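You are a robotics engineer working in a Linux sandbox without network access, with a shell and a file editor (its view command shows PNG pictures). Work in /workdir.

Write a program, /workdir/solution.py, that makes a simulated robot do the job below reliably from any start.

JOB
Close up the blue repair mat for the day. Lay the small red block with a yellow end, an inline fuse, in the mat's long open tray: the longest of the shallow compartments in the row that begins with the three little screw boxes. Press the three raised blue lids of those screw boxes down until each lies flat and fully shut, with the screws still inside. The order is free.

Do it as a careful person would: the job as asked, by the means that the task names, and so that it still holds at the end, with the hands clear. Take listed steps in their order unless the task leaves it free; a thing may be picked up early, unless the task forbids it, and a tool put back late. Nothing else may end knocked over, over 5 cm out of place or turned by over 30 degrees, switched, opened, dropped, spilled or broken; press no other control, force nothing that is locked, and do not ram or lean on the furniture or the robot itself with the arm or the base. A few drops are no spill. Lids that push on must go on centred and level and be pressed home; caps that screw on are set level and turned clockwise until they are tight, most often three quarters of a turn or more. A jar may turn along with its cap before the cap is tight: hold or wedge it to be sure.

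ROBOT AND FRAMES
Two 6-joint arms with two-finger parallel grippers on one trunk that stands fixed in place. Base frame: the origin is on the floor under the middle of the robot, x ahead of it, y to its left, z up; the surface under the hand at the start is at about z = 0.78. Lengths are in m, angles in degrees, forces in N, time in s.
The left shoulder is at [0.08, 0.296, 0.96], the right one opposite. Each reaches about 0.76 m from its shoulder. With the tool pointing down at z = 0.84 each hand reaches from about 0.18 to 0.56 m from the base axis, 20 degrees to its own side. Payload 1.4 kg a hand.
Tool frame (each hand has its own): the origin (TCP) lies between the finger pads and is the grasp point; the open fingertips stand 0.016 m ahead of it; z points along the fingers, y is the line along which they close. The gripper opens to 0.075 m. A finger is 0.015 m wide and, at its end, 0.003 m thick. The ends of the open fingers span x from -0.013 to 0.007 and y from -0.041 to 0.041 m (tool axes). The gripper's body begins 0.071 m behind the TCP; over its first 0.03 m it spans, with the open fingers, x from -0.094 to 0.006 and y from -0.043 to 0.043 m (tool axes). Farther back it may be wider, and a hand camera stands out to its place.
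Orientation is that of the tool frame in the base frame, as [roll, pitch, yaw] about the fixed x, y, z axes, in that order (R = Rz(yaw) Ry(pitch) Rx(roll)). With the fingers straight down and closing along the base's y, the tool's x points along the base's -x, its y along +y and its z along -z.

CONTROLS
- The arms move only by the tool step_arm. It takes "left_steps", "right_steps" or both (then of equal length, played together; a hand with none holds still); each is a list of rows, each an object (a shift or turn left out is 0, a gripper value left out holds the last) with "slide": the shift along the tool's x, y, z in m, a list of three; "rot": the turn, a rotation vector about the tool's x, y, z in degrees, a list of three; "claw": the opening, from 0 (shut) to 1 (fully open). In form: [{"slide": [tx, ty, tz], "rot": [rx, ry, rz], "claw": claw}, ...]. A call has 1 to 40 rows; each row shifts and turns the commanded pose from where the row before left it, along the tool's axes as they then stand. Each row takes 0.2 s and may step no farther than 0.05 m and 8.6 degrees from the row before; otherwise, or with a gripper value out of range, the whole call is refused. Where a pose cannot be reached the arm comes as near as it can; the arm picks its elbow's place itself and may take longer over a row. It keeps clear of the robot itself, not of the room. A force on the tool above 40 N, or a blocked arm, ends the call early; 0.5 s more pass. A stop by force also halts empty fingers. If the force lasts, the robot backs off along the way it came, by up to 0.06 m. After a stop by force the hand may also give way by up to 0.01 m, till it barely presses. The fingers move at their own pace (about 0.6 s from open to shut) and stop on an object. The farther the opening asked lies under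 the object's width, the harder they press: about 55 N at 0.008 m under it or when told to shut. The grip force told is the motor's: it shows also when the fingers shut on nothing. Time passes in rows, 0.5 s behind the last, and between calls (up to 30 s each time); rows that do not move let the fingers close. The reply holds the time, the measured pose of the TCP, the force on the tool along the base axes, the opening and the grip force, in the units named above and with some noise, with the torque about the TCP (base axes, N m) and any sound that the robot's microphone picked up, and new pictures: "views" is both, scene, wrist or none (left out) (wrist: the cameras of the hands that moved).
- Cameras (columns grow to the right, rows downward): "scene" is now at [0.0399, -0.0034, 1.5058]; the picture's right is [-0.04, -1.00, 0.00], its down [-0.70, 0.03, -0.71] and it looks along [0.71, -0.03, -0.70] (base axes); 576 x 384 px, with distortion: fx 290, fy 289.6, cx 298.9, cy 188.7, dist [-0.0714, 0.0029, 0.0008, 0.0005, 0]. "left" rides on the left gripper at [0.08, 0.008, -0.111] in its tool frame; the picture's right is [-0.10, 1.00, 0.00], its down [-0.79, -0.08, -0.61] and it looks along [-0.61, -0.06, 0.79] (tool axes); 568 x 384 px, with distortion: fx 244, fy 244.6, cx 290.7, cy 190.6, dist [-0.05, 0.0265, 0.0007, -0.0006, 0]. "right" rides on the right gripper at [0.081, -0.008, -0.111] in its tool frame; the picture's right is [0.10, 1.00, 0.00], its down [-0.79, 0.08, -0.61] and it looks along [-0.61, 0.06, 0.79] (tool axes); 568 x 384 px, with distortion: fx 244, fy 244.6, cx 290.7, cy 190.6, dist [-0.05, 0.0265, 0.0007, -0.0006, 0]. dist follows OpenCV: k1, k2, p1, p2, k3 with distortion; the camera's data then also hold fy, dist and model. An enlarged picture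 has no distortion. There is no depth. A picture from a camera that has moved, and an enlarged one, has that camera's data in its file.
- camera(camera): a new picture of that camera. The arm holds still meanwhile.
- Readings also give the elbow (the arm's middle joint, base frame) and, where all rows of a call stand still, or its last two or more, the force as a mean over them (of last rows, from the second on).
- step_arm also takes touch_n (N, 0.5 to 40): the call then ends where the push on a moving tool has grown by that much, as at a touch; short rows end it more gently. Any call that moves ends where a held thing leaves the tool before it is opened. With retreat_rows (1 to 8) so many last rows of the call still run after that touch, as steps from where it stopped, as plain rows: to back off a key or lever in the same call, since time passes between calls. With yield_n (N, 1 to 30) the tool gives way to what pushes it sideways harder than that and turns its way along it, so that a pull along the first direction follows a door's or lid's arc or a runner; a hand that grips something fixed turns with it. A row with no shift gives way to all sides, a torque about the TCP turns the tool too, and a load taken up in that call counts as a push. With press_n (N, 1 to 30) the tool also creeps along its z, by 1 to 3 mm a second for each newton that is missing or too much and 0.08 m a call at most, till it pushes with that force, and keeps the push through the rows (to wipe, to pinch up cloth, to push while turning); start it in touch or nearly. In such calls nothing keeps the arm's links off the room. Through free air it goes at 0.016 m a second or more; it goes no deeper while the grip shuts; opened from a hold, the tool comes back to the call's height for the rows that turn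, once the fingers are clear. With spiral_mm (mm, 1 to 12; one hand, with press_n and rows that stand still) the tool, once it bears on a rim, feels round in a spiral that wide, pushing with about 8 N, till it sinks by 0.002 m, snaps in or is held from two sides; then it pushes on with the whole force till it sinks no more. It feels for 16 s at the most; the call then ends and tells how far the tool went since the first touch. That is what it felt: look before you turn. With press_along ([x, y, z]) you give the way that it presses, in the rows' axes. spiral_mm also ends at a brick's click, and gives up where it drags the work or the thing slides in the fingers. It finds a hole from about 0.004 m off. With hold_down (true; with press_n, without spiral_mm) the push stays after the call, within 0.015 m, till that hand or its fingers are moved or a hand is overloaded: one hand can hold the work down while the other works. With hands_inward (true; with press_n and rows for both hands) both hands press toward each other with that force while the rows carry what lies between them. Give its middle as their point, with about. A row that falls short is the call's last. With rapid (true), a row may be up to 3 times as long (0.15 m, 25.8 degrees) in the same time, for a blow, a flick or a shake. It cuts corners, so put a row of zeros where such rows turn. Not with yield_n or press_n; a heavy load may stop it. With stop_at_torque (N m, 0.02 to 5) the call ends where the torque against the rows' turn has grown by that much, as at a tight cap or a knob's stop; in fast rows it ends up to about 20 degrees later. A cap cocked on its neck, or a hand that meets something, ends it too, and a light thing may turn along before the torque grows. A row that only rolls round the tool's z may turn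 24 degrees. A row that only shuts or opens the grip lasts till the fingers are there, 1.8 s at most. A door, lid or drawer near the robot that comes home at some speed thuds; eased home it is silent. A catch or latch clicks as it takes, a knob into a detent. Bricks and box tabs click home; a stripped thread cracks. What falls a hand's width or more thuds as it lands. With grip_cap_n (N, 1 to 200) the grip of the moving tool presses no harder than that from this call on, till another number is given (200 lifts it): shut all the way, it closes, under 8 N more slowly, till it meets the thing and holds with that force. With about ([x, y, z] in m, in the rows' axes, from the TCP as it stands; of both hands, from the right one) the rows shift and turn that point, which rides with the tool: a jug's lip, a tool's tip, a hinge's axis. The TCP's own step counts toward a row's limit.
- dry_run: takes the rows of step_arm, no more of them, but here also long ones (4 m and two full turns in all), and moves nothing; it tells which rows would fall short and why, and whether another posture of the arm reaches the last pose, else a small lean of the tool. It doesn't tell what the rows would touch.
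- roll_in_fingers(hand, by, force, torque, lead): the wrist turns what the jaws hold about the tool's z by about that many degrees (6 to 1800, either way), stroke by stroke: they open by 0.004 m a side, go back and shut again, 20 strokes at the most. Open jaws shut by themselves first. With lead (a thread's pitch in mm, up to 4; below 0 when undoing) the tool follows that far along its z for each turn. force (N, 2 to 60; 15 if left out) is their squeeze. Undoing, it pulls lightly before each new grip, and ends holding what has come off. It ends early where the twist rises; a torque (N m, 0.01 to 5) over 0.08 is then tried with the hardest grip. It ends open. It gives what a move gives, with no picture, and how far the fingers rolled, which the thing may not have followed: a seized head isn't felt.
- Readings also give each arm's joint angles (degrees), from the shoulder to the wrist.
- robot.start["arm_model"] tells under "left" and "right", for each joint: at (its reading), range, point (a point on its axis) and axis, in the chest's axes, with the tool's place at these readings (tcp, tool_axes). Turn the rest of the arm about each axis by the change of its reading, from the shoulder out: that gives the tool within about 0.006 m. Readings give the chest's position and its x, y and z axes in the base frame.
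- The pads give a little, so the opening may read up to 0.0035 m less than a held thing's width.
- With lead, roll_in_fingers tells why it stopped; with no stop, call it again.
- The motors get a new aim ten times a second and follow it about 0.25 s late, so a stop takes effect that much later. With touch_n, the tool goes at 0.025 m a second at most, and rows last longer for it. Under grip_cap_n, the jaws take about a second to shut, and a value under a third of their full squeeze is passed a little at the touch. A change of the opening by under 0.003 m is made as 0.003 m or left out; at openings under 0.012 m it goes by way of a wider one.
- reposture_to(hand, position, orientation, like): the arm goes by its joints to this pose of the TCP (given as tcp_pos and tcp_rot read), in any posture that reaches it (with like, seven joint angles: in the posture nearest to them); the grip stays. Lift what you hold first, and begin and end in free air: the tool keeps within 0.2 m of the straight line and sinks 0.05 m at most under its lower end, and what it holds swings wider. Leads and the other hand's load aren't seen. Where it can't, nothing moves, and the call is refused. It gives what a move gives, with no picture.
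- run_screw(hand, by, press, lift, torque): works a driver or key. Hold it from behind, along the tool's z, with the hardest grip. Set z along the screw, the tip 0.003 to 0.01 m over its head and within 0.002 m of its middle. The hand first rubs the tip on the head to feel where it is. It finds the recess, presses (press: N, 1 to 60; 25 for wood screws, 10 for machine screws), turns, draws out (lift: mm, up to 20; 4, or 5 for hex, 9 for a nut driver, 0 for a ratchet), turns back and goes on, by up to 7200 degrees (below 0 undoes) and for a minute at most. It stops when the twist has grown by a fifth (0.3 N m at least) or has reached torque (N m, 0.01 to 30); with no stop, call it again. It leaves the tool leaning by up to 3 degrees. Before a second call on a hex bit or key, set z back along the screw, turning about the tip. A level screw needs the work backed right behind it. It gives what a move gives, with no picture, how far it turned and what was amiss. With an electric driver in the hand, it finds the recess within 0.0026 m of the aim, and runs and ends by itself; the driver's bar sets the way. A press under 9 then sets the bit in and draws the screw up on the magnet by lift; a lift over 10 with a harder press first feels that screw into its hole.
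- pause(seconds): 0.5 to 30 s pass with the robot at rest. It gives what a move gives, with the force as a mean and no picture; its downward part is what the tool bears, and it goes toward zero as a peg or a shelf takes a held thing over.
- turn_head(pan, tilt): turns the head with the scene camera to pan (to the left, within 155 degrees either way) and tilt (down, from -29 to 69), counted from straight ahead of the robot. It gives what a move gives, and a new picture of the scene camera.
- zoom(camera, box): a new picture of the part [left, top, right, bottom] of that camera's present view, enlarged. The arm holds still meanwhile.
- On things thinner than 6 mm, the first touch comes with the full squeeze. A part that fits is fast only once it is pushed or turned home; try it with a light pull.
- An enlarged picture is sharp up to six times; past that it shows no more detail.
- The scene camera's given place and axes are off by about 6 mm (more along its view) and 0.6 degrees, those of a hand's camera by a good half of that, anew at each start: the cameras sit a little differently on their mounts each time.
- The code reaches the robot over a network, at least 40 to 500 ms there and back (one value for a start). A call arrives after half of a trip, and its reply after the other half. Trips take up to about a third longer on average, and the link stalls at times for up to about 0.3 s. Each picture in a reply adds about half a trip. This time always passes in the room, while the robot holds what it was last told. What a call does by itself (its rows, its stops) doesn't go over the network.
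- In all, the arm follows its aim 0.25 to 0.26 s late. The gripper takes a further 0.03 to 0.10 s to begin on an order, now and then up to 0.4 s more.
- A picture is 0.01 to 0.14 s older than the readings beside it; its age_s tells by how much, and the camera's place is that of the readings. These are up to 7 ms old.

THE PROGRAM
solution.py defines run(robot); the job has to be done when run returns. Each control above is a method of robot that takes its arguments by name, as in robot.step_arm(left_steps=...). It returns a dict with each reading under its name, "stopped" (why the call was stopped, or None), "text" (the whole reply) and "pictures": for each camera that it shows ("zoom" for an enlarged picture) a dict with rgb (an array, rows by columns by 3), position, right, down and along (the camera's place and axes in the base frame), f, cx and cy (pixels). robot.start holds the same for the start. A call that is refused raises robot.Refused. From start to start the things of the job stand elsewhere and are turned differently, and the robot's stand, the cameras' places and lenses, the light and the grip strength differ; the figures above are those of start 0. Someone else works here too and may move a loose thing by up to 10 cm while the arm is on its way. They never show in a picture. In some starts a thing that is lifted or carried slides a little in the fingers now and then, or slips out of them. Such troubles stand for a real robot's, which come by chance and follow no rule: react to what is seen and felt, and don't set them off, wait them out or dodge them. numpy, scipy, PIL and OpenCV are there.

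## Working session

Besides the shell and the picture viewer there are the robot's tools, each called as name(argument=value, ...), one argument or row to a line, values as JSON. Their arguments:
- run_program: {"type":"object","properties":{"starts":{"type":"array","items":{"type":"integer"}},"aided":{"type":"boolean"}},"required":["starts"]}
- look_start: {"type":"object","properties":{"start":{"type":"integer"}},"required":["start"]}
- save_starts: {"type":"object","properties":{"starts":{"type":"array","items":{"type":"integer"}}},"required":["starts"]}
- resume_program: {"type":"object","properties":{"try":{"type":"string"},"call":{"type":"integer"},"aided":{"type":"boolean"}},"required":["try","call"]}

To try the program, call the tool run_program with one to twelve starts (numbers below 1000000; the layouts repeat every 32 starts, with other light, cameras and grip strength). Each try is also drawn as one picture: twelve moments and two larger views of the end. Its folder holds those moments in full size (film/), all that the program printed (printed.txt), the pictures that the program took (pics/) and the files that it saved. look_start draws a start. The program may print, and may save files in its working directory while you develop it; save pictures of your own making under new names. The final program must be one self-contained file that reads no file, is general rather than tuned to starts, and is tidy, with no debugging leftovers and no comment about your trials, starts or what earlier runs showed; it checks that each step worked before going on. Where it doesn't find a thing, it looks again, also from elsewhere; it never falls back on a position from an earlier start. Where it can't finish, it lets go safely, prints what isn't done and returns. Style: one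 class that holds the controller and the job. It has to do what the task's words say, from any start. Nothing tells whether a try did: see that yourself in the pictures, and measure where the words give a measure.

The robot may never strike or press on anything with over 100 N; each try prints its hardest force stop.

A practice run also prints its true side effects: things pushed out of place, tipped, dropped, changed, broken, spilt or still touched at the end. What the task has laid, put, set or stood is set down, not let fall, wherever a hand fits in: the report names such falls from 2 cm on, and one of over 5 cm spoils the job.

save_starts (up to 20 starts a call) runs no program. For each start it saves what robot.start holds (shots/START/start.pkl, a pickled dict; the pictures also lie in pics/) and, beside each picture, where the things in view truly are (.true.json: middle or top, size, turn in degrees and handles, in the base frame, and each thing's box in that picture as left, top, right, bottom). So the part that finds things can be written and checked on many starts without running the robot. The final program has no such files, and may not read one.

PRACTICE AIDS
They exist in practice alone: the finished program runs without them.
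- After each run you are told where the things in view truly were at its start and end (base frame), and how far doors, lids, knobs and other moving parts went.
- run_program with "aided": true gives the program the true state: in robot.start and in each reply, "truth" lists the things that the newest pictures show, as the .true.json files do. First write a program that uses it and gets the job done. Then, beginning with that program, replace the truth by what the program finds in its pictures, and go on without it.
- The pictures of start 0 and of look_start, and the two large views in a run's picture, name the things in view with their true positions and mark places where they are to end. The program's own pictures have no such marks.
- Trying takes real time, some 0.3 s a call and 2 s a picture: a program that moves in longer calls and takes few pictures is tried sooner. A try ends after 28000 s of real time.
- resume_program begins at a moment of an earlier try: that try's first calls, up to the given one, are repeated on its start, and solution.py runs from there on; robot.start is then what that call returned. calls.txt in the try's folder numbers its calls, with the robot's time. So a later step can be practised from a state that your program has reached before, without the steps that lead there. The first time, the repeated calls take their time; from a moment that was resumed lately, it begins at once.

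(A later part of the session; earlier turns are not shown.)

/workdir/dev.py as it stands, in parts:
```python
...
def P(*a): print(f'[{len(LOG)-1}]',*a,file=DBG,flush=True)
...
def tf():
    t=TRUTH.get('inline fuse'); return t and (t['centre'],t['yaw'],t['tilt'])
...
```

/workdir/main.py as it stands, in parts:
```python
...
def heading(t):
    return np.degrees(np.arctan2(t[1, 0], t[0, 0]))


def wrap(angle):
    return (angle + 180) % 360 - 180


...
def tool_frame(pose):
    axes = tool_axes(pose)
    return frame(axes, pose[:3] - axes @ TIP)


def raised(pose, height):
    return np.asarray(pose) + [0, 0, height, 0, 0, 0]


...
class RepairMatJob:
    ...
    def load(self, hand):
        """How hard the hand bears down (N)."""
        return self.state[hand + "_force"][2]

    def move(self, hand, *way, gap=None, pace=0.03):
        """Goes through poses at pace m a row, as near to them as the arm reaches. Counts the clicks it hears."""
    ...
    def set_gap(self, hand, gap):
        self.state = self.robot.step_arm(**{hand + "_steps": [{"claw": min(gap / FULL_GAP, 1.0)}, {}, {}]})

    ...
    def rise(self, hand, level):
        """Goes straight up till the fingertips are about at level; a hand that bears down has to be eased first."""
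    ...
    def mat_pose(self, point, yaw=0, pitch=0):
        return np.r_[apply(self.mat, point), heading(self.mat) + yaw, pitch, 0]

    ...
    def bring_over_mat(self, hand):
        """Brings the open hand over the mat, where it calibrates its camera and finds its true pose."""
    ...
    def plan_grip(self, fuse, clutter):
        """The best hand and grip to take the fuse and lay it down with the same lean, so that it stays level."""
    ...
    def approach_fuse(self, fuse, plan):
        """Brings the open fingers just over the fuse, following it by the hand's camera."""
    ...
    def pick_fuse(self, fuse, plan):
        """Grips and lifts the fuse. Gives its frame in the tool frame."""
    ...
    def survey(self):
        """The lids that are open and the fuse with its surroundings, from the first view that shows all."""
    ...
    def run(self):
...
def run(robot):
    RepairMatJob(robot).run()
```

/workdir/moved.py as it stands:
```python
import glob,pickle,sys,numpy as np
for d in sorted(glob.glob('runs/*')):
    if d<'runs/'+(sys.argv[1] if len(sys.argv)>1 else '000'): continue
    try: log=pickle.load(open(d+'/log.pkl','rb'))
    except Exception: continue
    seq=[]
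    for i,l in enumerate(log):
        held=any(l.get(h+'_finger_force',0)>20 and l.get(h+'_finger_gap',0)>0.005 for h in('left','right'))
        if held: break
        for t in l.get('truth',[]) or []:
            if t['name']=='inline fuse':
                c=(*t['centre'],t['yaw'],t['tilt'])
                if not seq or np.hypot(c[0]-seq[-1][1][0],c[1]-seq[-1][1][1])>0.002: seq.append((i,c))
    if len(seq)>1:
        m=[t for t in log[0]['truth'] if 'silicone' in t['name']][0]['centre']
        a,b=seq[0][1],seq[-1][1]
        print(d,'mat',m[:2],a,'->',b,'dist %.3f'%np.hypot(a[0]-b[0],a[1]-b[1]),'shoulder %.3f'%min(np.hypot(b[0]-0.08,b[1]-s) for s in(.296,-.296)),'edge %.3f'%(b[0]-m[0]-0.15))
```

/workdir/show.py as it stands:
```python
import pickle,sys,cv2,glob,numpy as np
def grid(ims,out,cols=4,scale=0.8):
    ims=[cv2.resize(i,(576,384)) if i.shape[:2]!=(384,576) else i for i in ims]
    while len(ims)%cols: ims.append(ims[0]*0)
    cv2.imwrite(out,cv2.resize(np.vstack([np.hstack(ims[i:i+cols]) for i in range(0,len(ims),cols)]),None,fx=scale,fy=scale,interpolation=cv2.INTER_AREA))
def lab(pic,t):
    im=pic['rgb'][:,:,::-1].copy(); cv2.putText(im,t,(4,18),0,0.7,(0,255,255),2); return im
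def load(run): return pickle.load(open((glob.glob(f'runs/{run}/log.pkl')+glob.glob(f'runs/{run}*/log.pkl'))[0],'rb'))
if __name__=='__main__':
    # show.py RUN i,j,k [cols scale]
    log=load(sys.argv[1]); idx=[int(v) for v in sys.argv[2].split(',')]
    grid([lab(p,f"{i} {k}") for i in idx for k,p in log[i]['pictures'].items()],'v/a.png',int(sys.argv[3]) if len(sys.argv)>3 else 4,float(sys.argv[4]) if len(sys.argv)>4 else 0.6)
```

run_program(
  starts=[58,90,91,89,83,86,92,95],
  aided=true,
)

```text
start 58: the program ran to its end; ended at 150 s after 123 calls; force stops 0; side effects: none; picture: runs/011_start58/film.png
truly, at the start (base frame, m): inline fuse middle [0.658, -0.012, 0.786], turned 116.0 degrees; long mat tray top [0.497, -0.089, 0.783], turned -90.0 degrees; first screw box lid middle [0.524, 0.178, 0.815], turned to 70.0 degrees (shut 0.0, open 150.0); second screw box lid middle [0.524, 0.138, 0.815], turned to 70.0 degrees (shut 0.0, open 150.0); third screw box lid middle [0.524, 0.097, 0.815], turned to 70.0 degrees (shut 0.0, open 150.0); silicone repair mat middle [0.385, 0.0, 0.784], turned -90.0 degrees; clockwise spare propeller middle [0.572, 0.419, 0.784], turned -40.0 degrees; anticlockwise propeller middle [0.698, 0.25, 0.812], turned -90.0 degrees; front right motor middle [0.701, 0.238, 0.799], turned to -0.0 degrees (shut 0.0, open 360.0); propeller nut middle [0.704, 0.059, 0.818], turned -90.0 degrees; clockwise propeller middle [0.711, 0.068, 0.812], turned -90.0 degrees; front left motor middle [0.704, 0.059, 0.799], turned to -0.0 degrees (shut 0.0, open 360.0); propeller tray middle [0.577, -0.4, 0.789], turned -90.0 degrees
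truly, at the end (base frame, m): inline fuse middle [0.497, -0.09, 0.789], turned 91.0 degrees; long mat tray top [0.497, -0.089, 0.783], turned -90.0 degrees; first screw box lid middle [0.507, 0.178, 0.79], turned to -0.0 degrees (shut 0.0, open 150.0); second screw box lid middle [0.507, 0.138, 0.79], turned to -0.0 degrees (shut 0.0, open 150.0); third screw box lid middle [0.507, 0.097, 0.79], turned to -0.0 degrees (shut 0.0, open 150.0); clockwise spare propeller middle [0.572, 0.419, 0.784], turned -40.0 degrees; propeller tray middle [0.577, -0.4, 0.789], turned -90.0 degrees; silicone repair mat middle [0.385, 0.0, 0.784], turned -90.0 degrees
truly, parts that move: first screw box lid turns from 0 (shut) to 150 (open) degrees: 70 at the start, -0 to 70 on the way, -0 at the end; second screw box lid turns from 0 (shut) to 150 (open) degrees: 70 at the start, -0 to 70 on the way, -0 at the end; third screw box lid turns from 0 (shut) to 150 (open) degrees: 70 at the start, -0 to 70 on the way, -0 at the end; front right motor turns from 0 (shut) to 360 (open) degrees: -0 at the start, -0 to -0 on the way, -0 at the end; front left motor turns from 0 (shut) to 360 (open) degrees: -0 at the start, -0 to -0 on the way, -0 at the end; rear left motor turns from 0 (shut) to 360 (open) degrees: -0 at the start, -0 to -0 on the way, -0 at the end; battery connector turns from 0 (shut) to 82 (open) degrees: 67.1 at the start, 67.1 to 67.1 on the way, 67.1 at the end
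Done: the lids are shut and the fuse lies in the tray.

start 90: the program ran to its end; ended at 156 s after 116 calls; force stops 0; side effects: none; picture: runs/011_start90/film.png
truly, at the start (base frame, m): inline fuse middle [0.658, -0.012, 0.786], turned 116.0 degrees; long mat tray top [0.497, -0.089, 0.783], turned -90.0 degrees; first screw box lid middle [0.524, 0.178, 0.815], turned to 70.0 degrees (shut 0.0, open 150.0); second screw box lid middle [0.524, 0.138, 0.815], turned to 70.0 degrees (shut 0.0, open 150.0); third screw box lid middle [0.524, 0.097, 0.815], turned to 70.0 degrees (shut 0.0, open 150.0); propeller tray middle [0.577, -0.4, 0.789], turned -90.0 degrees; silicone repair mat middle [0.385, 0.0, 0.784], turned -90.0 degrees; clockwise spare propeller middle [0.572, 0.419, 0.784], turned -40.0 degrees; anticlockwise propeller middle [0.698, 0.25, 0.812], turned -90.0 degrees; front right motor middle [0.701, 0.238, 0.799], turned to -0.0 degrees (shut 0.0, open 360.0); radio transmitter middle [0.649, -0.76, 0.8], turned -90.0 degrees; radio power key middle [0.649, -0.76, 0.82], slid to -0.0 (shut 0.0, open 0.002); practice board middle [0.777, -0.53, 0.789], turned -90.0 degrees
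truly, at the end (base frame, m): inline fuse middle [0.497, -0.089, 0.789], turned 91.0 degrees; long mat tray top [0.497, -0.089, 0.783], turned -90.0 degrees; first screw box lid middle [0.507, 0.178, 0.79], turned to -0.0 degrees (shut 0.0, open 150.0); second screw box lid middle [0.507, 0.138, 0.79], turned to -0.0 degrees (shut 0.0, open 150.0); third screw box lid middle [0.507, 0.097, 0.79], turned to -0.0 degrees (shut 0.0, open 150.0); clockwise spare propeller middle [0.572, 0.419, 0.784], turned -40.0 degrees; propeller tray middle [0.577, -0.4, 0.789], turned -90.0 degrees; silicone repair mat middle [0.385, 0.0, 0.784], turned -90.0 degrees
truly, parts that move: first screw box lid turns from 0 (shut) to 150 (open) degrees: 70 at the start, -0 to 70 on the way, -0 at the end; second screw box lid turns from 0 (shut) to 150 (open) degrees: 70 at the start, -0 to 70 on the way, -0 at the end; third screw box lid turns from 0 (shut) to 150 (open) degrees: 70 at the start, -0 to 70 on the way, -0 at the end; front right motor turns from 0 (shut) to 360 (open) degrees: -0 at the start, -0 to -0 on the way, -0 at the end; radio power key slides from 0 (shut) to 2 (open) mm: -0 at the start, -0 to -0 on the way, -0 at the end; front left motor turns from 0 (shut) to 360 (open) degrees: -0 at the start, -0 to -0 on the way, -0 at the end; battery connector turns from 0 (shut) to 82 (open) degrees: 67.1 at the start, 67.1 to 67.1 on the way, 67.1 at the end; rear left motor turns from 0 (shut) to 360 (open) degrees: -0 at the start, -0 to -0 on the way, -0 at the end
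Done: the lids are shut and the fuse lies in the tray.

start 91: the program ran to its end; ended at 191 s after 140 calls; force stops 1, the hardest at 40 N; side effects: none; picture: runs/011_start91/film.png
truly, at the start (base frame, m): inline fuse middle [0.639, -0.034, 0.786], turned -123.0 degrees; long mat tray top [0.447, -0.089, 0.783], turned -90.0 degrees; first screw box lid middle [0.474, 0.178, 0.815], turned to 70.0 degrees (shut 0.0, open 150.0); second screw box lid middle [0.474, 0.138, 0.815], turned to 70.0 degrees (shut 0.0, open 150.0); third screw box lid middle [0.474, 0.097, 0.815], turned to 70.0 degrees (shut 0.0, open 150.0); propeller tray middle [0.527, -0.4, 0.789], turned -90.0 degrees; silicone repair mat middle [0.335, 0.0, 0.784], turned -90.0 degrees; throttle stick middle [0.591, -0.718, 0.84], turned to -0.0 degrees (shut 0.0, open 48.0); clockwise spare propeller middle [0.522, 0.419, 0.784], turned -40.0 degrees; arming switch middle [0.626, -0.699, 0.832], turned to -0.0 degrees (shut 0.0, open 40.0); anticlockwise propeller middle [0.648, 0.25, 0.812], turned -90.0 degrees; practice board middle [0.727, -0.53, 0.789], turned -90.0 degrees; front right motor middle [0.651, 0.238, 0.799], turned to -0.0 degrees (shut 0.0, open 360.0); radio transmitter middle [0.599, -0.76, 0.8], turned -90.0 degrees; radio power key middle [0.599, -0.76, 0.82], slid to -0.0 (shut 0.0, open 0.002); soldering iron cord middle [0.735, -0.327, 0.817]
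truly, at the end (base frame, m): inline fuse middle [0.447, -0.086, 0.789], turned -95.0 degrees; long mat tray top [0.447, -0.089, 0.783], turned -90.0 degrees; first screw box lid middle [0.457, 0.178, 0.79], turned to -0.0 degrees (shut 0.0, open 150.0); second screw box lid middle [0.457, 0.138, 0.79], turned to -0.0 degrees (shut 0.0, open 150.0); third screw box lid middle [0.457, 0.097, 0.79], turned to -0.0 degrees (shut 0.0, open 150.0); clockwise spare propeller middle [0.522, 0.419, 0.784], turned -40.0 degrees; propeller tray middle [0.527, -0.4, 0.789], turned -90.0 degrees; propeller nut middle [0.651, 0.238, 0.818], turned -90.0 degrees; anticlockwise propeller middle [0.648, 0.25, 0.812], turned -90.0 degrees; nut tray middle [0.617, 0.55, 0.789], turned -90.0 degrees; front right motor middle [0.651, 0.238, 0.799], turned to -0.0 degrees (shut 0.0, open 360.0); silicone repair mat middle [0.335, 0.0, 0.784], turned -90.0 degrees; throttle stick middle [0.591, -0.718, 0.84], turned to -0.0 degrees (shut 0.0, open 48.0)
truly, parts that move: first screw box lid turns from 0 (shut) to 150 (open) degrees: 70 at the start, -0 to 70 on the way, -0 at the end; second screw box lid turns from 0 (shut) to 150 (open) degrees: 70 at the start, -0 to 70 on the way, -0 at the end; third screw box lid turns from 0 (shut) to 150 (open) degrees: 70 at the start, -0 to 70 on the way, -0 at the end; throttle stick turns from 0 (shut) to 48 (open) degrees: -0 at the start, -0 to -0 on the way, -0 at the end; arming switch turns from 0 (shut) to 40 (open) degrees: -0 at the start, -0 to -0 on the way, -0 at the end; front right motor turns from 0 (shut) to 360 (open) degrees: -0 at the start, -0 to -0 on the way, -0 at the end; radio power key slides from 0 (shut) to 2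 (open) mm: -0 at the start, -0 to -0 on the way, -0 at the end; front left motor turns from 0 (shut) to 360 (open) degrees: -0 at the start, -0 to -0 on the way, -0 at the end
Looking again: the hand's camera doesn't find the fuse
Done: the lids are shut and the fuse lies in the tray.

start 89: the program ran to its end; ended at 152 s after 115 calls; force stops 0; side effects: none; picture: runs/011_start89/film.png
truly, at the start (base frame, m): inline fuse middle [0.56, -0.017, 0.786], turned -74.0 degrees; long mat tray top [0.447, -0.139, 0.783], turned -90.0 degrees; first screw box lid middle [0.474, 0.128, 0.815], turned to 70.0 degrees (shut 0.0, open 150.0); second screw box lid middle [0.474, 0.088, 0.815], turned to 70.0 degrees (shut 0.0, open 150.0); third screw box lid middle [0.474, 0.047, 0.815], turned to 70.0 degrees (shut 0.0, open 150.0); propeller tray middle [0.527, -0.45, 0.789], turned -90.0 degrees; clockwise spare propeller middle [0.522, 0.369, 0.784], turned -40.0 degrees; propeller nut middle [0.651, 0.188, 0.818], turned -90.0 degrees; anticlockwise propeller middle [0.648, 0.2, 0.812], turned -90.0 degrees; front right motor middle [0.651, 0.188, 0.799], turned to -0.0 degrees (shut 0.0, open 360.0); silicone repair mat middle [0.335, -0.05, 0.784], turned -90.0 degrees; spare nut middle [0.597, 0.476, 0.786], turned -90.0 degrees; throttle stick middle [0.591, -0.768, 0.84], turned to -0.0 degrees (shut 0.0, open 48.0); standoff middle [0.617, 0.499, 0.784], turned -90.0 degrees; nut tray middle [0.617, 0.5, 0.789], turned -90.0 degrees; arming switch middle [0.626, -0.749, 0.832], turned to -0.0 degrees (shut 0.0, open 40.0)
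truly, at the end (base frame, m): inline fuse middle [0.448, -0.14, 0.789], turned -91.0 degrees; long mat tray top [0.447, -0.139, 0.783], turned -90.0 degrees; first screw box lid middle [0.457, 0.128, 0.79], turned to -0.0 degrees (shut 0.0, open 150.0); second screw box lid middle [0.457, 0.088, 0.79], turned to -0.0 degrees (shut 0.0, open 150.0); third screw box lid middle [0.457, 0.047, 0.79], turned to -0.0 degrees (shut 0.0, open 150.0); clockwise spare propeller middle [0.522, 0.369, 0.784], turned -40.0 degrees; propeller tray middle [0.527, -0.45, 0.789], turned -90.0 degrees; nut tray middle [0.617, 0.5, 0.789], turned -90.0 degrees; propeller nut middle [0.651, 0.188, 0.818], turned -90.0 degrees; anticlockwise propeller middle [0.648, 0.2, 0.812], turned -90.0 degrees; front right motor middle [0.651, 0.188, 0.799], turned to -0.0 degrees (shut 0.0, open 360.0)
truly, parts that move: first screw box lid turns from 0 (shut) to 150 (open) degrees: 70 at the start, -0 to 70 on the way, -0 at the end; second screw box lid turns from 0 (shut) to 150 (open) degrees: 70 at the start, -0 to 70 on the way, -0 at the end; third screw box lid turns from 0 (shut) to 150 (open) degrees: 70 at the start, -0 to 70 on the way, -0 at the end; front right motor turns from 0 (shut) to 360 (open) degrees: -0 at the start, -0 to -0 on the way, -0 at the end; throttle stick turns from 0 (shut) to 48 (open) degrees: -0 at the start, -0 to -0 on the way, -0 at the end; arming switch turns from 0 (shut) to 40 (open) degrees: -0 at the start, -0 to -0 on the way, -0 at the end; front left motor turns from 0 (shut) to 360 (open) degrees: -0 at the start, -0 to -0 on the way, -0 at the end; battery connector turns from 0 (shut) to 82 (open) degrees: 67.1 at the start, 67.1 to 67.1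 on the way, 67.1 at the end
Done: the lids are shut and the fuse lies in the tray.

start 83: the program ran to its end; ended at 168 s after 113 calls; force stops 0; side effects: none; picture: runs/011_start83/film.png
truly, at the start (base frame, m): inline fuse middle [0.634, -0.201, 0.786], turned 134.0 degrees; long mat tray top [0.447, -0.189, 0.783], turned -90.0 degrees; first screw box lid middle [0.474, 0.078, 0.815], turned to 70.0 degrees (shut 0.0, open 150.0); second screw box lid middle [0.474, 0.038, 0.815], turned to 70.0 degrees (shut 0.0, open 150.0); third screw box lid middle [0.474, -0.003, 0.815], turned to 70.0 degrees (shut 0.0, open 150.0); propeller tray middle [0.527, -0.5, 0.789], turned -90.0 degrees; silicone repair mat middle [0.335, -0.1, 0.784], turned -90.0 degrees; clockwise spare propeller middle [0.522, 0.319, 0.784], turned -40.0 degrees; anticlockwise propeller middle [0.648, 0.15, 0.812], turned -90.0 degrees; front right motor middle [0.651, 0.138, 0.799], turned to -0.0 degrees (shut 0.0, open 360.0); throttle stick middle [0.591, -0.818, 0.84], turned to -0.0 degrees (shut 0.0, open 48.0); arming switch middle [0.626, -0.799, 0.832], turned to -0.0 degrees (shut 0.0, open 40.0); soldering iron cord middle [0.735, -0.427, 0.817]; propeller nut middle [0.654, -0.041, 0.818], turned -90.0 degrees; clockwise propeller middle [0.661, -0.032, 0.812], turned -90.0 degrees; practice board middle [0.727, -0.63, 0.789], turned -90.0 degrees
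truly, at the end (base frame, m): inline fuse middle [0.445, -0.189, 0.789], turned -91.0 degrees; long mat tray top [0.447, -0.189, 0.783], turned -90.0 degrees; first screw box lid middle [0.457, 0.078, 0.79], turned to -0.0 degrees (shut 0.0, open 150.0); second screw box lid middle [0.457, 0.038, 0.79], turned to -0.0 degrees (shut 0.0, open 150.0); third screw box lid middle [0.457, -0.003, 0.79], turned to -0.0 degrees (shut 0.0, open 150.0); clockwise spare propeller middle [0.522, 0.319, 0.784], turned -40.0 degrees; propeller tray middle [0.527, -0.5, 0.789], turned -90.0 degrees; nut tray middle [0.617, 0.45, 0.789], turned -90.0 degrees; silicone repair mat middle [0.335, -0.1, 0.784], turned -90.0 degrees
truly, parts that move: first screw box lid turns from 0 (shut) to 150 (open) degrees: 70 at the start, -0 to 70 on the way, -0 at the end; second screw box lid turns from 0 (shut) to 150 (open) degrees: 70 at the start, -0 to 70 on the way, -0 at the end; third screw box lid turns from 0 (shut) to 150 (open) degrees: 70 at the start, -0 to 70 on the way, -0 at the end; front right motor turns from 0 (shut) to 360 (open) degrees: -0 at the start, -0 to -0 on the way, -0 at the end; throttle stick turns from 0 (shut) to 48 (open) degrees: -0 at the start, -0 to -0 on the way, -0 at the end; arming switch turns from 0 (shut) to 40 (open) degrees: -0 at the start, -0 to -0 on the way, -0 at the end; front left motor turns from 0 (shut) to 360 (open) degrees: -0 at the start, -0 to -0 on the way, -0 at the end; battery connector turns from 0 (shut) to 82 (open) degrees: 67.1 at the start, 67.1 to 67.1 on the way, 67.1 at the end
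Done: the lids are shut and the fuse lies in the tray.

start 86: the program ran to its end; ended at 131 s after 116 calls; force stops 0; side effects: none; picture: runs/011_start86/film.png
truly, at the start (base frame, m): inline fuse middle [0.579, -0.193, 0.786], turned 114.0 degrees; long mat tray top [0.447, -0.189, 0.783], turned -90.0 degrees; first screw box lid middle [0.474, 0.078, 0.815], turned to 70.0 degrees (shut 0.0, open 150.0); second screw box lid middle [0.474, 0.038, 0.815], turned to 70.0 degrees (shut 0.0, open 150.0); third screw box lid middle [0.474, -0.003, 0.815], turned to 70.0 degrees (shut 0.0, open 150.0); clockwise spare propeller middle [0.522, 0.319, 0.784], turned -40.0 degrees; silicone repair mat middle [0.335, -0.1, 0.784], turned -90.0 degrees; propeller nut middle [0.651, 0.138, 0.818], turned -90.0 degrees; anticlockwise propeller middle [0.648, 0.15, 0.812], turned -90.0 degrees; front right motor middle [0.651, 0.138, 0.799], turned to -0.0 degrees (shut 0.0, open 360.0); propeller tray middle [0.527, -0.5, 0.789], turned -90.0 degrees; clockwise propeller middle [0.661, -0.032, 0.812], turned -90.0 degrees; spare nut middle [0.597, 0.426, 0.786], turned -90.0 degrees; spare nut middle [0.613, 0.412, 0.786], turned -67.0 degrees; front left motor middle [0.654, -0.041, 0.799], turned to -0.0 degrees (shut 0.0, open 360.0); battery connector middle [0.73, 0.086, 0.832], turned to 67.1 degrees (shut 0.0, open 82.0)
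truly, at the end (base frame, m): inline fuse middle [0.446, -0.192, 0.789], turned 91.0 degrees; long mat tray top [0.447, -0.189, 0.783], turned -90.0 degrees; first screw box lid middle [0.457, 0.078, 0.79], turned to -0.0 degrees (shut 0.0, open 150.0); second screw box lid middle [0.457, 0.038, 0.79], turned to -0.0 degrees (shut 0.0, open 150.0); third screw box lid middle [0.457, -0.003, 0.79], turned to -0.0 degrees (shut 0.0, open 150.0); clockwise spare propeller middle [0.522, 0.319, 0.784], turned -40.0 degrees; propeller tray middle [0.527, -0.5, 0.789], turned -90.0 degrees; nut tray middle [0.617, 0.45, 0.789], turned -90.0 degrees; silicone repair mat middle [0.335, -0.1, 0.784], turned -90.0 degrees; pack checker middle [0.647, 0.6, 0.795], turned -90.0 degrees
truly, parts that move: first screw box lid turns from 0 (shut) to 150 (open) degrees: 70 at the start, -0 to 70 on the way, -0 at the end; second screw box lid turns from 0 (shut) to 150 (open) degrees: 70 at the start, -0 to 70 on the way, -0 at the end; third screw box lid turns from 0 (shut) to 150 (open) degrees: 70 at the start, -0 to 70 on the way, -0 at the end; front right motor turns from 0 (shut) to 360 (open) degrees: -0 at the start, -0 to -0 on the way, -0 at the end; front left motor turns from 0 (shut) to 360 (open) degrees: -0 at the start, -0 to -0 on the way, -0 at the end; battery connector turns from 0 (shut) to 82 (open) degrees: 67.1 at the start, 67.1 to 67.1 on the way, 67.1 at the end; rear left motor turns from 0 (shut) to 360 (open) degrees: -0 at the start, -0 to -0 on the way, -0 at the end
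Done: the lids are shut and the fuse lies in the tray.

start 92: the program ran to its end; ended at 136 s after 116 calls; force stops 0; side effects: none; picture: runs/011_start92/film.png
truly, at the start (base frame, m): inline fuse middle [0.518, -0.071, 0.786], turned 113.0 degrees; long mat tray top [0.447, -0.139, 0.783], turned -90.0 degrees; first screw box lid middle [0.474, 0.128, 0.815], turned to 70.0 degrees (shut 0.0, open 150.0); second screw box lid middle [0.474, 0.088, 0.815], turned to 70.0 degrees (shut 0.0, open 150.0); third screw box lid middle [0.474, 0.047, 0.815], turned to 70.0 degrees (shut 0.0, open 150.0); propeller tray middle [0.527, -0.45, 0.789], turned -90.0 degrees; clockwise spare propeller middle [0.522, 0.369, 0.784], turned -40.0 degrees; silicone repair mat middle [0.335, -0.05, 0.784], turned -90.0 degrees; propeller nut middle [0.651, 0.188, 0.818], turned -90.0 degrees; anticlockwise propeller middle [0.648, 0.2, 0.812], turned -90.0 degrees; front right motor middle [0.651, 0.188, 0.799], turned to -0.0 degrees (shut 0.0, open 360.0); propeller nut middle [0.654, 0.009, 0.818], turned -90.0 degrees; clockwise propeller middle [0.661, 0.018, 0.812], turned -90.0 degrees; front left motor middle [0.654, 0.009, 0.799], turned to -0.0 degrees (shut 0.0, open 360.0); spare nut middle [0.597, 0.476, 0.786], turned -90.0 degrees; spare nut middle [0.613, 0.462, 0.786], turned -67.0 degrees
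truly, at the end (base frame, m): inline fuse middle [0.446, -0.14, 0.789], turned 90.0 degrees; long mat tray top [0.447, -0.139, 0.783], turned -90.0 degrees; first screw box lid middle [0.457, 0.128, 0.79], turned to -0.0 degrees (shut 0.0, open 150.0); second screw box lid middle [0.457, 0.088, 0.79], turned to -0.0 degrees (shut 0.0, open 150.0); third screw box lid middle [0.457, 0.047, 0.79], turned to -0.0 degrees (shut 0.0, open 150.0); clockwise spare propeller middle [0.522, 0.369, 0.784], turned -40.0 degrees; propeller tray middle [0.527, -0.45, 0.789], turned -90.0 degrees; nut tray middle [0.617, 0.5, 0.789], turned -90.0 degrees; propeller nut middle [0.651, 0.188, 0.818], turned -90.0 degrees; anticlockwise propeller middle [0.648, 0.2, 0.812], turned -90.0 degrees; front right motor middle [0.651, 0.188, 0.799], turned to -0.0 degrees (shut 0.0, open 360.0)
truly, parts that move: first screw box lid turns from 0 (shut) to 150 (open) degrees: 70 at the start, -0 to 70 on the way, -0 at the end; second screw box lid turns from 0 (shut) to 150 (open) degrees: 70 at the start, -0 to 70 on the way, -0 at the end; third screw box lid turns from 0 (shut) to 150 (open) degrees: 70 at the start, -0 to 70 on the way, -0 at the end; front right motor turns from 0 (shut) to 360 (open) degrees: -0 at the start, -0 to -0 on the way, -0 at the end; front left motor turns from 0 (shut) to 360 (open) degrees: -0 at the start, -0 to -0 on the way, -0 at the end; battery connector turns from 0 (shut) to 82 (open) degrees: 67.1 at the start, 67.1 to 67.1 on the way, 67.1 at the end; rear left motor turns from 0 (shut) to 360 (open) degrees: -0 at the start, -0 to -0 on the way, -0 at the end
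Done: the lids are shut and the fuse lies in the tray.

start 95: the program ran to its end; ended at 143 s after 119 calls; force stops 0; side effects: none; picture: runs/011_start95/film.png
truly, at the start (base frame, m): inline fuse middle [0.615, -0.203, 0.786], turned -121.0 degrees; long mat tray top [0.497, -0.189, 0.783], turned -90.0 degrees; first screw box lid middle [0.524, 0.078, 0.815], turned to 70.0 degrees (shut 0.0, open 150.0); second screw box lid middle [0.524, 0.038, 0.815], turned to 70.0 degrees (shut 0.0, open 150.0); third screw box lid middle [0.524, -0.003, 0.815], turned to 70.0 degrees (shut 0.0, open 150.0); clockwise spare propeller middle [0.572, 0.319, 0.784], turned -40.0 degrees; silicone repair mat middle [0.385, -0.1, 0.784], turned -90.0 degrees; propeller nut middle [0.701, 0.138, 0.818], turned -90.0 degrees; anticlockwise propeller middle [0.698, 0.15, 0.812], turned -90.0 degrees; front right motor middle [0.701, 0.138, 0.799], turned to -0.0 degrees (shut 0.0, open 360.0); propeller tray middle [0.577, -0.5, 0.789], turned -90.0 degrees; standoff middle [0.667, 0.449, 0.784], turned -90.0 degrees; nut tray middle [0.667, 0.45, 0.789], turned -90.0 degrees; standoff middle [0.667, 0.461, 0.784], turned -90.0 degrees; clockwise propeller middle [0.711, -0.032, 0.812], turned -90.0 degrees; standoff middle [0.667, 0.473, 0.784], turned -90.0 degrees
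truly, at the end (base frame, m): inline fuse middle [0.496, -0.187, 0.789], turned -92.0 degrees; long mat tray top [0.497, -0.189, 0.783], turned -90.0 degrees; first screw box lid middle [0.507, 0.078, 0.79], turned to -0.0 degrees (shut 0.0, open 150.0); second screw box lid middle [0.507, 0.038, 0.79], turned to -0.0 degrees (shut 0.0, open 150.0); third screw box lid middle [0.507, -0.003, 0.79], turned to -0.0 degrees (shut 0.0, open 150.0); clockwise spare propeller middle [0.572, 0.319, 0.784], turned -40.0 degrees; propeller tray middle [0.577, -0.5, 0.789], turned -90.0 degrees; nut tray middle [0.667, 0.45, 0.789], turned -90.0 degrees; silicone repair mat middle [0.385, -0.1, 0.784], turned -90.0 degrees
truly, parts that move: first screw box lid turns from 0 (shut) to 150 (open) degrees: 70 at the start, -0 to 70 on the way, -0 at the end; second screw box lid turns from 0 (shut) to 150 (open) degrees: 70 at the start, -0 to 70 on the way, -0 at the end; third screw box lid turns from 0 (shut) to 150 (open) degrees: 70 at the start, -0 to 70 on the way, -0 at the end; front right motor turns from 0 (shut) to 360 (open) degrees: -0 at the start, -0 to -0 on the way, -0 at the end; front left motor turns from 0 (shut) to 360 (open) degrees: -0 at the start, -0 to -0 on the way, -0 at the end; rear left motor turns from 0 (shut) to 360 (open) degrees: -0 at the start, -0 to -0 on the way, -0 at the end; battery connector turns from 0 (shut) to 82 (open) degrees: 67.1 at the start, 67.1 to 67.1 on the way, 67.1 at the end; temperature dial turns from 0 (shut) to 270 (open) degrees: 0 at the start, 0 to 0 on the way, 0 at the end
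Done: the lids are shut and the fuse lies in the tray.
```

```bash
cd /workdir && python3 moved.py 011; grep -n -e plan -e 'fuse scene' -e click runs/011_start91/dbg.txt | cut -c1-220; python3 - <<'E'
from show import *
log=load('011_start91')
for i,l in enumerate(log):
    if l.get('stopped'): print(i,l['tag'],l['stopped'],l['text'][:300])
E
cat > exp4.py <<'E'

DROPS=[[(0.147,-0.09,30),(0.163,-0.06,90),(0.112,-0.09,0)],[(0.160,-0.12,0),(0.02,-0.05,50),(0.117,0.03,80)],[(0.083,-0.10,90),(0.145,-0.03,135),(0.112,-0.172,60)],[(0.15,-0.10,88),(0.12,-0.235,10),(0.165,-0.16,60)]]
def EXP(job):
    mat=[t for t in job.robot.start['truth'] if t['name']=='inline fuse'][0]
    drops=DROPS[{0.536:0,0.580:1,0.602:2,0.582:3}[mat['centre'][0]]]
    job.run()
    for x,y,yaw in drops:
        try:
            lids,fuse,clutter=job.survey()
            plan=job.plan_grip(fuse,clutter); h=plan['hand']
            job.bring_over_mat(h)
            fuse=job.approach_fuse(fuse,plan); held=job.pick_fuse(fuse,plan)
            pose=job.pose(h); want=job.mat_pose([x,y,0.022])
            turn=(yaw-heading(tool_frame(pose)@held))%180
            cands=[wrap(pose[3]+turn),wrap(pose[3]+turn+180)]
            pose=np.r_[want[:3],min(cands,key=lambda a:abs(a-20)),pose[4],0]
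            job.move(h,raised(pose,0.01)); job.move(h,pose,pace=0.01); job.set_gap(h,0.06); job.holding=None; job.rise(h,pose[2]+0.05)
            print('DROPPED',x,y,yaw,tf()); P('DROPPED',x,y,yaw,tf())
        except RuntimeError as e: print('drop failed',e)
        job.run(); print(tf())
E
cat main.py dev.py exp4.py > solution.py
```

```text
runs/011_start91 mat [0.335, 0.0] (0.639, -0.034, 0.786, -123.0, 0) -> (0.695, -0.008, 0.786, -119.0, 0) dist 0.062 shoulder 0.679 edge 0.210
5:[6] fuse scene [ 633.   -39.6  786.5 -123.9   -0.6   -0.1] [1196, 1196] in mat [303.5 -33.6] ([0.639, -0.034, 0.786], -123.0, 0)
21:[24]    move l t 29.6 at [443.5 174.8 792.   -0.7  12.2   0.1] err [1.  0.1 5.4] F [-1.2, -0.8, 10.5] gap 0.0 elb 99.0 ['heard: click'] [-0.0, 69.9, 69.9]
36:[41]    move l t 51.9 at [441.5 134.1 792.7  -0.8  12.1  -0. ] err [-0.5 -0.6  7.2] F [-1.5, 1.1, 2.2] gap 0.0 elb 94.6 ['heard: click'] [-0.0, -0.0, 69.7]
50:[57]    move l t 72.5 at [442.2  93.8 791.5  -1.1  12.1   0. ] err [0.8 0.  5.7] F [-0.2, -0.2, 9.6] gap 0.0 elb 88.3 ['heard: click'] [-0.0, -0.0, -0.0]
57:[65] fuse scene [ 632.6  -39.7  786.5 -123.8   -0.4    0. ] [1181, 1181] in mat [303.  -33.7] ([0.639, -0.034, 0.786], -123.0, 0)
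61:[69] plan {'turn': 180.0, 'skew': -8.0, 'pitch': 40.0, 'roll': -4.0, 'by_ends': 0.0, 'size': 0.02, 'along': 0.007, 'gap': 0.05, 'cost': 5.549, 'hand': 'right', 'lay_yaw': 89.194}
73:[88] fuse scene [ 688.6  -15.2  786.4 -119.9   -0.3    0.1] [1455, 1455] in mat [358.6  -8.4] ([0.695, -0.008, 0.786], -119.0, 0)
74:[88] plan {'turn': 180.0, 'skew': -8.0, 'pitch': 46.0, 'roll': -12.0, 'by_ends': 0.0, 'size': 0.02, 'along': 0.007, 'gap': 0.05, 'cost': 10.557, 'hand': 'right', 'lay_yaw': 89.19}
121:[140] fuse scene [438.6 -89.6 792.9 -96.8  -0.6  89.9] [] in mat [109.8 -86.3] ([0.447, -0.086, 0.789], -95.0, 0)
41 shut_lids/shut_lid/move stopped in row 3 (left hand): the force on the tool passed its limit at 40 N (the readings are from after the stop); the commanded pose is now the measured one time: 51.9
left_tcp_pos: [0.4438, 0.1325, 0.8091]
left_tcp_rot: [178.5, 15.1, 176.6]
left_force: [-1.5, 1.1, 2.2]
left_torque: [-0.06, 0.08, -0.01]
left_finger_gap: 0.0
left_finger_force: 0.1
left_joint angles: [24.1, 37.0, 0.0, 94.6, 34.7, 96.7, 20.1]
left_elbow: [0.2231, 0.227, 1.1711]
right_tcp_p
```

run_program(
  starts=[1,7,5,9],
  aided=true,
)

```text
start 1: the program ran to its end; ended at 469 s after 376 calls; force stops 0; side effects: none; picture: runs/012_start1/film.png
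truly, at the start (base frame, m): inline fuse middle [0.536, -0.221, 0.786], turned 102.0 degrees; long mat tray top [0.447, -0.139, 0.783], turned -90.0 degrees; first screw box lid middle [0.474, 0.129, 0.815], turned to 70.0 degrees (shut 0.0, open 150.0); second screw box lid middle [0.474, 0.089, 0.815], turned to 70.0 degrees (shut 0.0, open 150.0); third screw box lid middle [0.474, 0.047, 0.815], turned to 70.0 degrees (shut 0.0, open 150.0); propeller tray middle [0.527, -0.45, 0.789], turned -90.0 degrees; silicone repair mat middle [0.335, -0.05, 0.784], turned -90.0 degrees; clockwise spare propeller middle [0.521, 0.369, 0.784], turned -40.0 degrees; propeller nut middle [0.651, 0.188, 0.818], turned -90.0 degrees; anticlockwise propeller middle [0.648, 0.2, 0.812], turned -90.0 degrees; front right motor middle [0.651, 0.188, 0.799], turned to -0.0 degrees (shut 0.0, open 360.0); propeller nut middle [0.654, 0.009, 0.818], turned -90.0 degrees; clockwise propeller middle [0.661, 0.018, 0.812], turned -90.0 degrees
truly, at the end (base frame, m): inline fuse middle [0.446, -0.139, 0.789], turned -91.0 degrees; long mat tray top [0.447, -0.139, 0.783], turned -90.0 degrees; first screw box lid middle [0.457, 0.129, 0.79], turned to -0.0 degrees (shut 0.0, open 150.0); second screw box lid middle [0.457, 0.089, 0.79], turned to -0.0 degrees (shut 0.0, open 150.0); third screw box lid middle [0.457, 0.047, 0.79], turned to -0.0 degrees (shut 0.0, open 150.0); clockwise spare propeller middle [0.521, 0.369, 0.784], turned -40.0 degrees; propeller tray middle [0.527, -0.45, 0.789], turned -90.0 degrees; nut tray middle [0.617, 0.5, 0.789], turned -90.0 degrees; propeller nut middle [0.651, 0.188, 0.818], turned -90.0 degrees; anticlockwise propeller middle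 [0.648, 0.2, 0.812], turned -90.0 degrees; front right motor middle [0.651, 0.188, 0.799], turned to -0.0 degrees (shut 0.0, open 360.0)
truly, parts that move: first screw box lid turns from 0 (shut) to 150 (open) degrees: 70 at the start, -0 to 70 on the way, -0 at the end; second screw box lid turns from 0 (shut) to 150 (open) degrees: 70 at the start, -0 to 70 on the way, -0 at the end; third screw box lid turns from 0 (shut) to 150 (open) degrees: 70 at the start, -0 to 70 on the way, -0 at the end; front right motor turns from 0 (shut) to 360 (open) degrees: -0 at the start, -0 to -0 on the way, -0 at the end; front left motor turns from 0 (shut) to 360 (open) degrees: -0 at the start, -0 to -0 on the way, -0 at the end; battery connector turns from 0 (shut) to 82 (open) degrees: 67.1 at the start, 67.1 to 67.1 on the way, 67.1 at the end; rear left motor turns from 0 (shut) to 360 (open) degrees: -0 at the start, -0 to -0 on the way, -0 at the end; temperature dial turns from 0 (shut) to 270 (open) degrees: 0 at the start, 0 to 0 on the way, 0 at the end
Done: the lids are shut and the fuse lies in the tray.
DROPPED 0.147 -0.09 30 ([0.483, -0.135, 0.795], 30.0, 0)
Done: the lids are shut and the fuse lies in the tray.
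([0.446, -0.141, 0.789], 91.0, 0)
DROPPED 0.163 -0.06 90 ([0.5, -0.111, 0.786], 90.0, 0)
Done: the lids are shut and the fuse lies in the tray.
([0.447, -0.139, 0.789], 90.0, 0)
DROPPED 0.112 -0.09 0 ([0.45, -0.134, 0.791], -1.0, 3)
Done: the lids are shut and the fuse lies in the tray.
([0.446, -0.139, 0.789], -91.0, 0)

start 7: the program ran to its end; ended at 494 s after 394 calls; force stops 0; side effects: none; picture: runs/012_start7/film.png
truly, at the start (base frame, m): inline fuse middle [0.58, -0.236, 0.786], turned -2.0 degrees; long mat tray top [0.447, -0.189, 0.783], turned -90.0 degrees; first screw box lid middle [0.474, 0.078, 0.815], turned to 70.0 degrees (shut 0.0, open 150.0); second screw box lid middle [0.474, 0.038, 0.815], turned to 70.0 degrees (shut 0.0, open 150.0); third screw box lid middle [0.474, -0.003, 0.815], turned to 70.0 degrees (shut 0.0, open 150.0); propeller tray middle [0.527, -0.5, 0.789], turned -90.0 degrees; silicone repair mat middle [0.335, -0.1, 0.784], turned -90.0 degrees; clockwise spare propeller middle [0.522, 0.319, 0.784], turned -40.0 degrees; anticlockwise propeller middle [0.648, 0.15, 0.812], turned -90.0 degrees; front right motor middle [0.651, 0.138, 0.799], turned to -0.0 degrees (shut 0.0, open 360.0); propeller nut middle [0.654, -0.041, 0.818], turned -90.0 degrees; clockwise propeller middle [0.661, -0.032, 0.812], turned -90.0 degrees; front left motor middle [0.654, -0.041, 0.799], turned to -0.0 degrees (shut 0.0, open 360.0); battery connector middle [0.73, 0.086, 0.832], turned to 67.1 degrees (shut 0.0, open 82.0); racing drone middle [0.718, 0.049, 0.824], turned -90.0 degrees; radio transmitter middle [0.599, -0.86, 0.8], turned -90.0 degrees
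truly, at the end (base frame, m): inline fuse middle [0.451, -0.075, 0.789], turned -100.0 degrees; long mat tray top [0.447, -0.189, 0.783], turned -90.0 degrees; first screw box lid middle [0.457, 0.078, 0.79], turned to -0.0 degrees (shut 0.0, open 150.0); second screw box lid middle [0.457, 0.038, 0.79], turned to -0.0 degrees (shut 0.0, open 150.0); third screw box lid middle [0.457, -0.003, 0.79], turned to -0.0 degrees (shut 0.0, open 150.0); clockwise spare propeller middle [0.522, 0.319, 0.784], turned -40.0 degrees; propeller tray middle [0.527, -0.5, 0.789], turned -90.0 degrees; nut tray middle [0.617, 0.45, 0.789], turned -90.0 degrees; silicone repair mat middle [0.335, -0.1, 0.784], turned -90.0 degrees
truly, parts that move: first screw box lid turns from 0 (shut) to 150 (open) degrees: 70 at the start, -0 to 70 on the way, -0 at the end; second screw box lid turns from 0 (shut) to 150 (open) degrees: 70 at the start, -0 to 70 on the way, -0 at the end; third screw box lid turns from 0 (shut) to 150 (open) degrees: 70 at the start, -0 to 70 on the way, -0 at the end; front right motor turns from 0 (shut) to 360 (open) degrees: -0 at the start, -0 to -0 on the way, -0 at the end; front left motor turns from 0 (shut) to 360 (open) degrees: -0 at the start, -0 to -0 on the way, -0 at the end; battery connector turns from 0 (shut) to 82 (open) degrees: 67.1 at the start, 67.1 to 67.1 on the way, 67.1 at the end; rear left motor turns from 0 (shut) to 360 (open) degrees: -0 at the start, -0 to -0 on the way, -0 at the end; temperature dial turns from 0 (shut) to 270 (open) degrees: 0 at the start, 0 to 0 on the way, 0 at the end
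Done: the lids are shut and the fuse lies in the tray.
DROPPED 0.16 -0.12 0 ([0.493, -0.224, 0.793], 6.0, 19)
Done: the lids are shut and the fuse lies in the tray.
([0.446, -0.186, 0.789], -91.0, 0)
drop failed a finger met something beside the fuse
Done: the lids are shut and the fuse lies in the tray.
([0.446, -0.186, 0.789], -91.0, 0)
DROPPED 0.117 0.03 80 ([0.451, -0.075, 0.789], -100.0, 0)
Looking again: the hand's camera doesn't make out the fuse
Looking again: the hand's camera doesn't make out the fuse
Looking again: the hand's camera doesn't make out the fuse
Looking again: the hand's camera doesn't make out the fuse
Looking again: the hand's camera doesn't make out the fuse
Looking again: the hand's camera doesn't make out the fuse
Looking again: the hand's camera doesn't make out the fuse
Not done: the fuse isn't in the tray
([0.451, -0.075, 0.789], -100.0, 0)

start 5: the program ran to its end; ended at 567 s after 624 calls; force stops 1, the hardest at 40 N; side effects: prop fr was pushed out of place; quad was pushed out of place; prop fl was pushed out of place; tool case was pushed out of place; solder offcut was pushed out of place; solder coil was pushed out of place; picture: runs/012_start5/film.png
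truly, at the start (base frame, m): inline fuse middle [0.602, -0.09, 0.786], turned 80.0 degrees; long mat tray top [0.447, -0.139, 0.783], turned -90.0 degrees; first screw box lid middle [0.474, 0.128, 0.815], turned to 70.0 degrees (shut 0.0, open 150.0); second screw box lid middle [0.474, 0.088, 0.815], turned to 70.0 degrees (shut 0.0, open 150.0); third screw box lid middle [0.474, 0.047, 0.815], turned to 70.0 degrees (shut 0.0, open 150.0); silicone repair mat middle [0.335, -0.05, 0.784], turned -90.0 degrees; clockwise spare propeller middle [0.522, 0.369, 0.784], turned -40.0 degrees; propeller nut middle [0.654, 0.009, 0.818], turned -90.0 degrees; clockwise propeller middle [0.661, 0.018, 0.812], turned -90.0 degrees; front left motor middle [0.654, 0.009, 0.799], turned to -0.0 degrees (shut 0.0, open 360.0); anticlockwise propeller middle [0.648, 0.2, 0.812], turned -90.0 degrees; front right motor middle [0.651, 0.188, 0.799], turned to -0.0 degrees (shut 0.0, open 360.0); propeller tray middle [0.527, -0.45, 0.789], turned -90.0 degrees
truly, at the end (base frame, m): inline fuse middle [0.435, -0.113, 0.796], turned -6.0 degrees; long mat tray top [0.421, -0.089, 0.786], turned 165.0 degrees; first screw box lid middle [0.677, -0.167, 0.799], turned to -0.0 degrees (shut 0.0, open 150.0); second screw box lid middle [0.638, -0.157, 0.798], turned to -0.0 degrees (shut 0.0, open 150.0); third screw box lid middle [0.598, -0.146, 0.797], turned to -0.0 degrees (shut 0.0, open 150.0); clockwise spare propeller middle [0.522, 0.369, 0.784], turned -40.0 degrees; propeller tray middle [0.527, -0.45, 0.789], turned -90.0 degrees; nut tray middle [0.617, 0.5, 0.789], turned -90.0 degrees
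truly, parts that move: first screw box lid turns from 0 (shut) to 150 (open) degrees: 70 at the start, -0 to 70 on the way, -0 at the end; second screw box lid turns from 0 (shut) to 150 (open) degrees: 70 at the start, -0 to 70 on the way, -0 at the end; third screw box lid turns from 0 (shut) to 150 (open) degrees: 70 at the start, -0 to 70 on the way, -0 at the end; front left motor turns from 0 (shut) to 360 (open) degrees: -0 at the start, -0 to 46.6 on the way, 46.6 at the end; front right motor turns from 0 (shut) to 360 (open) degrees: -0 at the start, -0 to 438.2 on the way, 435.8 at the end; battery connector turns from 0 (shut) to 82 (open) degrees: 67.1 at the start, 67.1 to 67.1 on the way, 67.1 at the end; rear left motor turns from 0 (shut) to 360 (open) degrees: -0 at the start, -0 to -0 on the way, -0 at the end
Done: the lids are shut and the fuse lies in the tray.
DROPPED 0.083 -0.1 90 ([0.425, -0.148, 0.794], 90.0, 31)
Looking again: the hand's camera doesn't make out the fuse
Done: the lids are shut and the fuse lies in the tray.
([0.432, -0.118, 0.789], 92.0, 0)
DROPPED 0.145 -0.03 135 ([0.435, -0.113, 0.796], -6.0, 163)
Looking again: the mat isn't in sight
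Looking again: the mat isn't in sight
Looking again: the mat isn't in sight
Looking again: the mat isn't in sight
Looking again: the mat isn't in sight
Looking again: the mat isn't in sight
Looking again: the mat isn't in sight
Looking again: the mat isn't in sight
Looking again: the mat isn't in sight
Looking again: the mat isn't in sight
Looking again: the mat isn't in sight
Looking again: the mat isn't in sight
Looking again: the mat isn't in sight
Looking again: the mat isn't in sight
Looking again: the mat isn't in sight
Looking again: the mat isn't in sight
Looking again: the mat isn't in sight
Looking again: the mat isn't in sight
Looking again: the mat isn't in sight
Looking again: the mat isn't in sight
Not done: nothing could be checked
([0.435, -0.113, 0.796], -6.0, 163)
drop failed the mat isn't in sight
Looking again: the mat isn't in sight
Looking again: the mat isn't in sight
Looking again: the mat isn't in sight
Looking again: the mat isn't in sight
Looking again: the mat isn't in sight
Looking again: the mat isn't in sight
Looking again: the mat isn't in sight
Looking again: the mat isn't in sight
Looking again: the mat isn't in sight
Looking again: the mat isn't in sight
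Looking again: the mat isn't in sight
Looking again: the mat isn't in sight
Looking again: the mat isn't in sight
Looking again: the mat isn't in sight
Looking again: the mat isn't in sight
Looking again: the mat isn't in sight
Looking again: the mat isn't in sight
Looking again: the mat isn't in sight
Looking again: the mat isn't in sight
Looking again: the mat isn't in sight
Not done: nothing could be checked
([0.435, -0.113, 0.796], -6.0, 163)

start 9: the program ran to its end; ended at 1403 s after 1440 calls; force stops 0; side effects: none; picture: runs/012_start9/film.png
truly, at the start (base frame, m): inline fuse middle [0.582, -0.275, 0.786], turned 76.0 degrees; long mat tray top [0.497, -0.139, 0.783], turned -90.0 degrees; first screw box lid middle [0.524, 0.128, 0.815], turned to 70.0 degrees (shut 0.0, open 150.0); second screw box lid middle [0.524, 0.088, 0.815], turned to 70.0 degrees (shut 0.0, open 150.0); third screw box lid middle [0.524, 0.047, 0.815], turned to 70.0 degrees (shut 0.0, open 150.0); silicone repair mat middle [0.385, -0.05, 0.784], turned -90.0 degrees; propeller tray middle [0.577, -0.45, 0.789], turned -90.0 degrees; clockwise spare propeller middle [0.572, 0.369, 0.784], turned -40.0 degrees; anticlockwise propeller middle [0.698, 0.2, 0.812], turned -90.0 degrees; front right motor middle [0.701, 0.188, 0.799], turned to -0.0 degrees (shut 0.0, open 360.0)
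truly, at the end (base frame, m): inline fuse middle [0.494, -0.142, 0.789], turned 91.0 degrees; long mat tray top [0.496, -0.139, 0.783], turned -90.0 degrees; first screw box lid middle [0.507, 0.128, 0.79], turned to -0.0 degrees (shut 0.0, open 150.0); second screw box lid middle [0.507, 0.088, 0.79], turned to -0.0 degrees (shut 0.0, open 150.0); third screw box lid middle [0.507, 0.047, 0.79], turned to -0.0 degrees (shut 0.0, open 150.0); clockwise spare propeller middle [0.572, 0.369, 0.784], turned -40.0 degrees; propeller tray middle [0.577, -0.454, 0.789], turned -92.0 degrees; M2 x 10 screw middle [0.506, 0.053, 0.785], turned -90.0 degrees; nut tray middle [0.667, 0.5, 0.789], turned -90.0 degrees
truly, parts that move: first screw box lid turns from 0 (shut) to 150 (open) degrees: 70 at the start, -0 to 70 on the way, -0 at the end; second screw box lid turns from 0 (shut) to 150 (open) degrees: 70 at the start, -0 to 70 on the way, -0 at the end; third screw box lid turns from 0 (shut) to 150 (open) degrees: 70 at the start, -0 to 70 on the way, -0 at the end; front right motor turns from 0 (shut) to 360 (open) degrees: -0 at the start, -0 to -0 on the way, -0 at the end; front left motor turns from 0 (shut) to 360 (open) degrees: -0 at the start, -0 to -0 on the way, -0 at the end; battery connector turns from 0 (shut) to 82 (open) degrees: 67.1 at the start, 67.1 to 67.1 on the way, 67.1 at the end; rear left motor turns from 0 (shut) to 360 (open) degrees: -0 at the start, -0 to -0 on the way, -0 at the end; temperature dial turns from 0 (shut) to 270 (open) degrees: 0 at the start, 0 to 0 on the way, 0 at the end
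Looking again: the hand's camera doesn't find the fuse
Looking again: a finger met something beside the fuse
Looking again: maximum recursion depth exceeded
Looking again: maximum recursion depth exceeded
Done: the lids are shut and the fuse lies in the tray.
DROPPED 0.15 -0.1 88 ([0.534, -0.146, 0.795], 88.0, 0)
Done: the lids are shut and the fuse lies in the tray.
([0.495, -0.143, 0.789], 92.0, 0)
DROPPED 0.12 -0.235 10 ([0.506, -0.272, 0.791], 11.0, 0)
Done: the lids are shut and the fuse lies in the tray.
([0.49, -0.141, 0.789], 91.0, 0)
DROPPED 0.165 -0.16 60 ([0.547, -0.211, 0.79], 84.0, 26)
Done: the lids are shut and the fuse lies in the tray.
([0.494, -0.142, 0.789], 91.0, 0)
```

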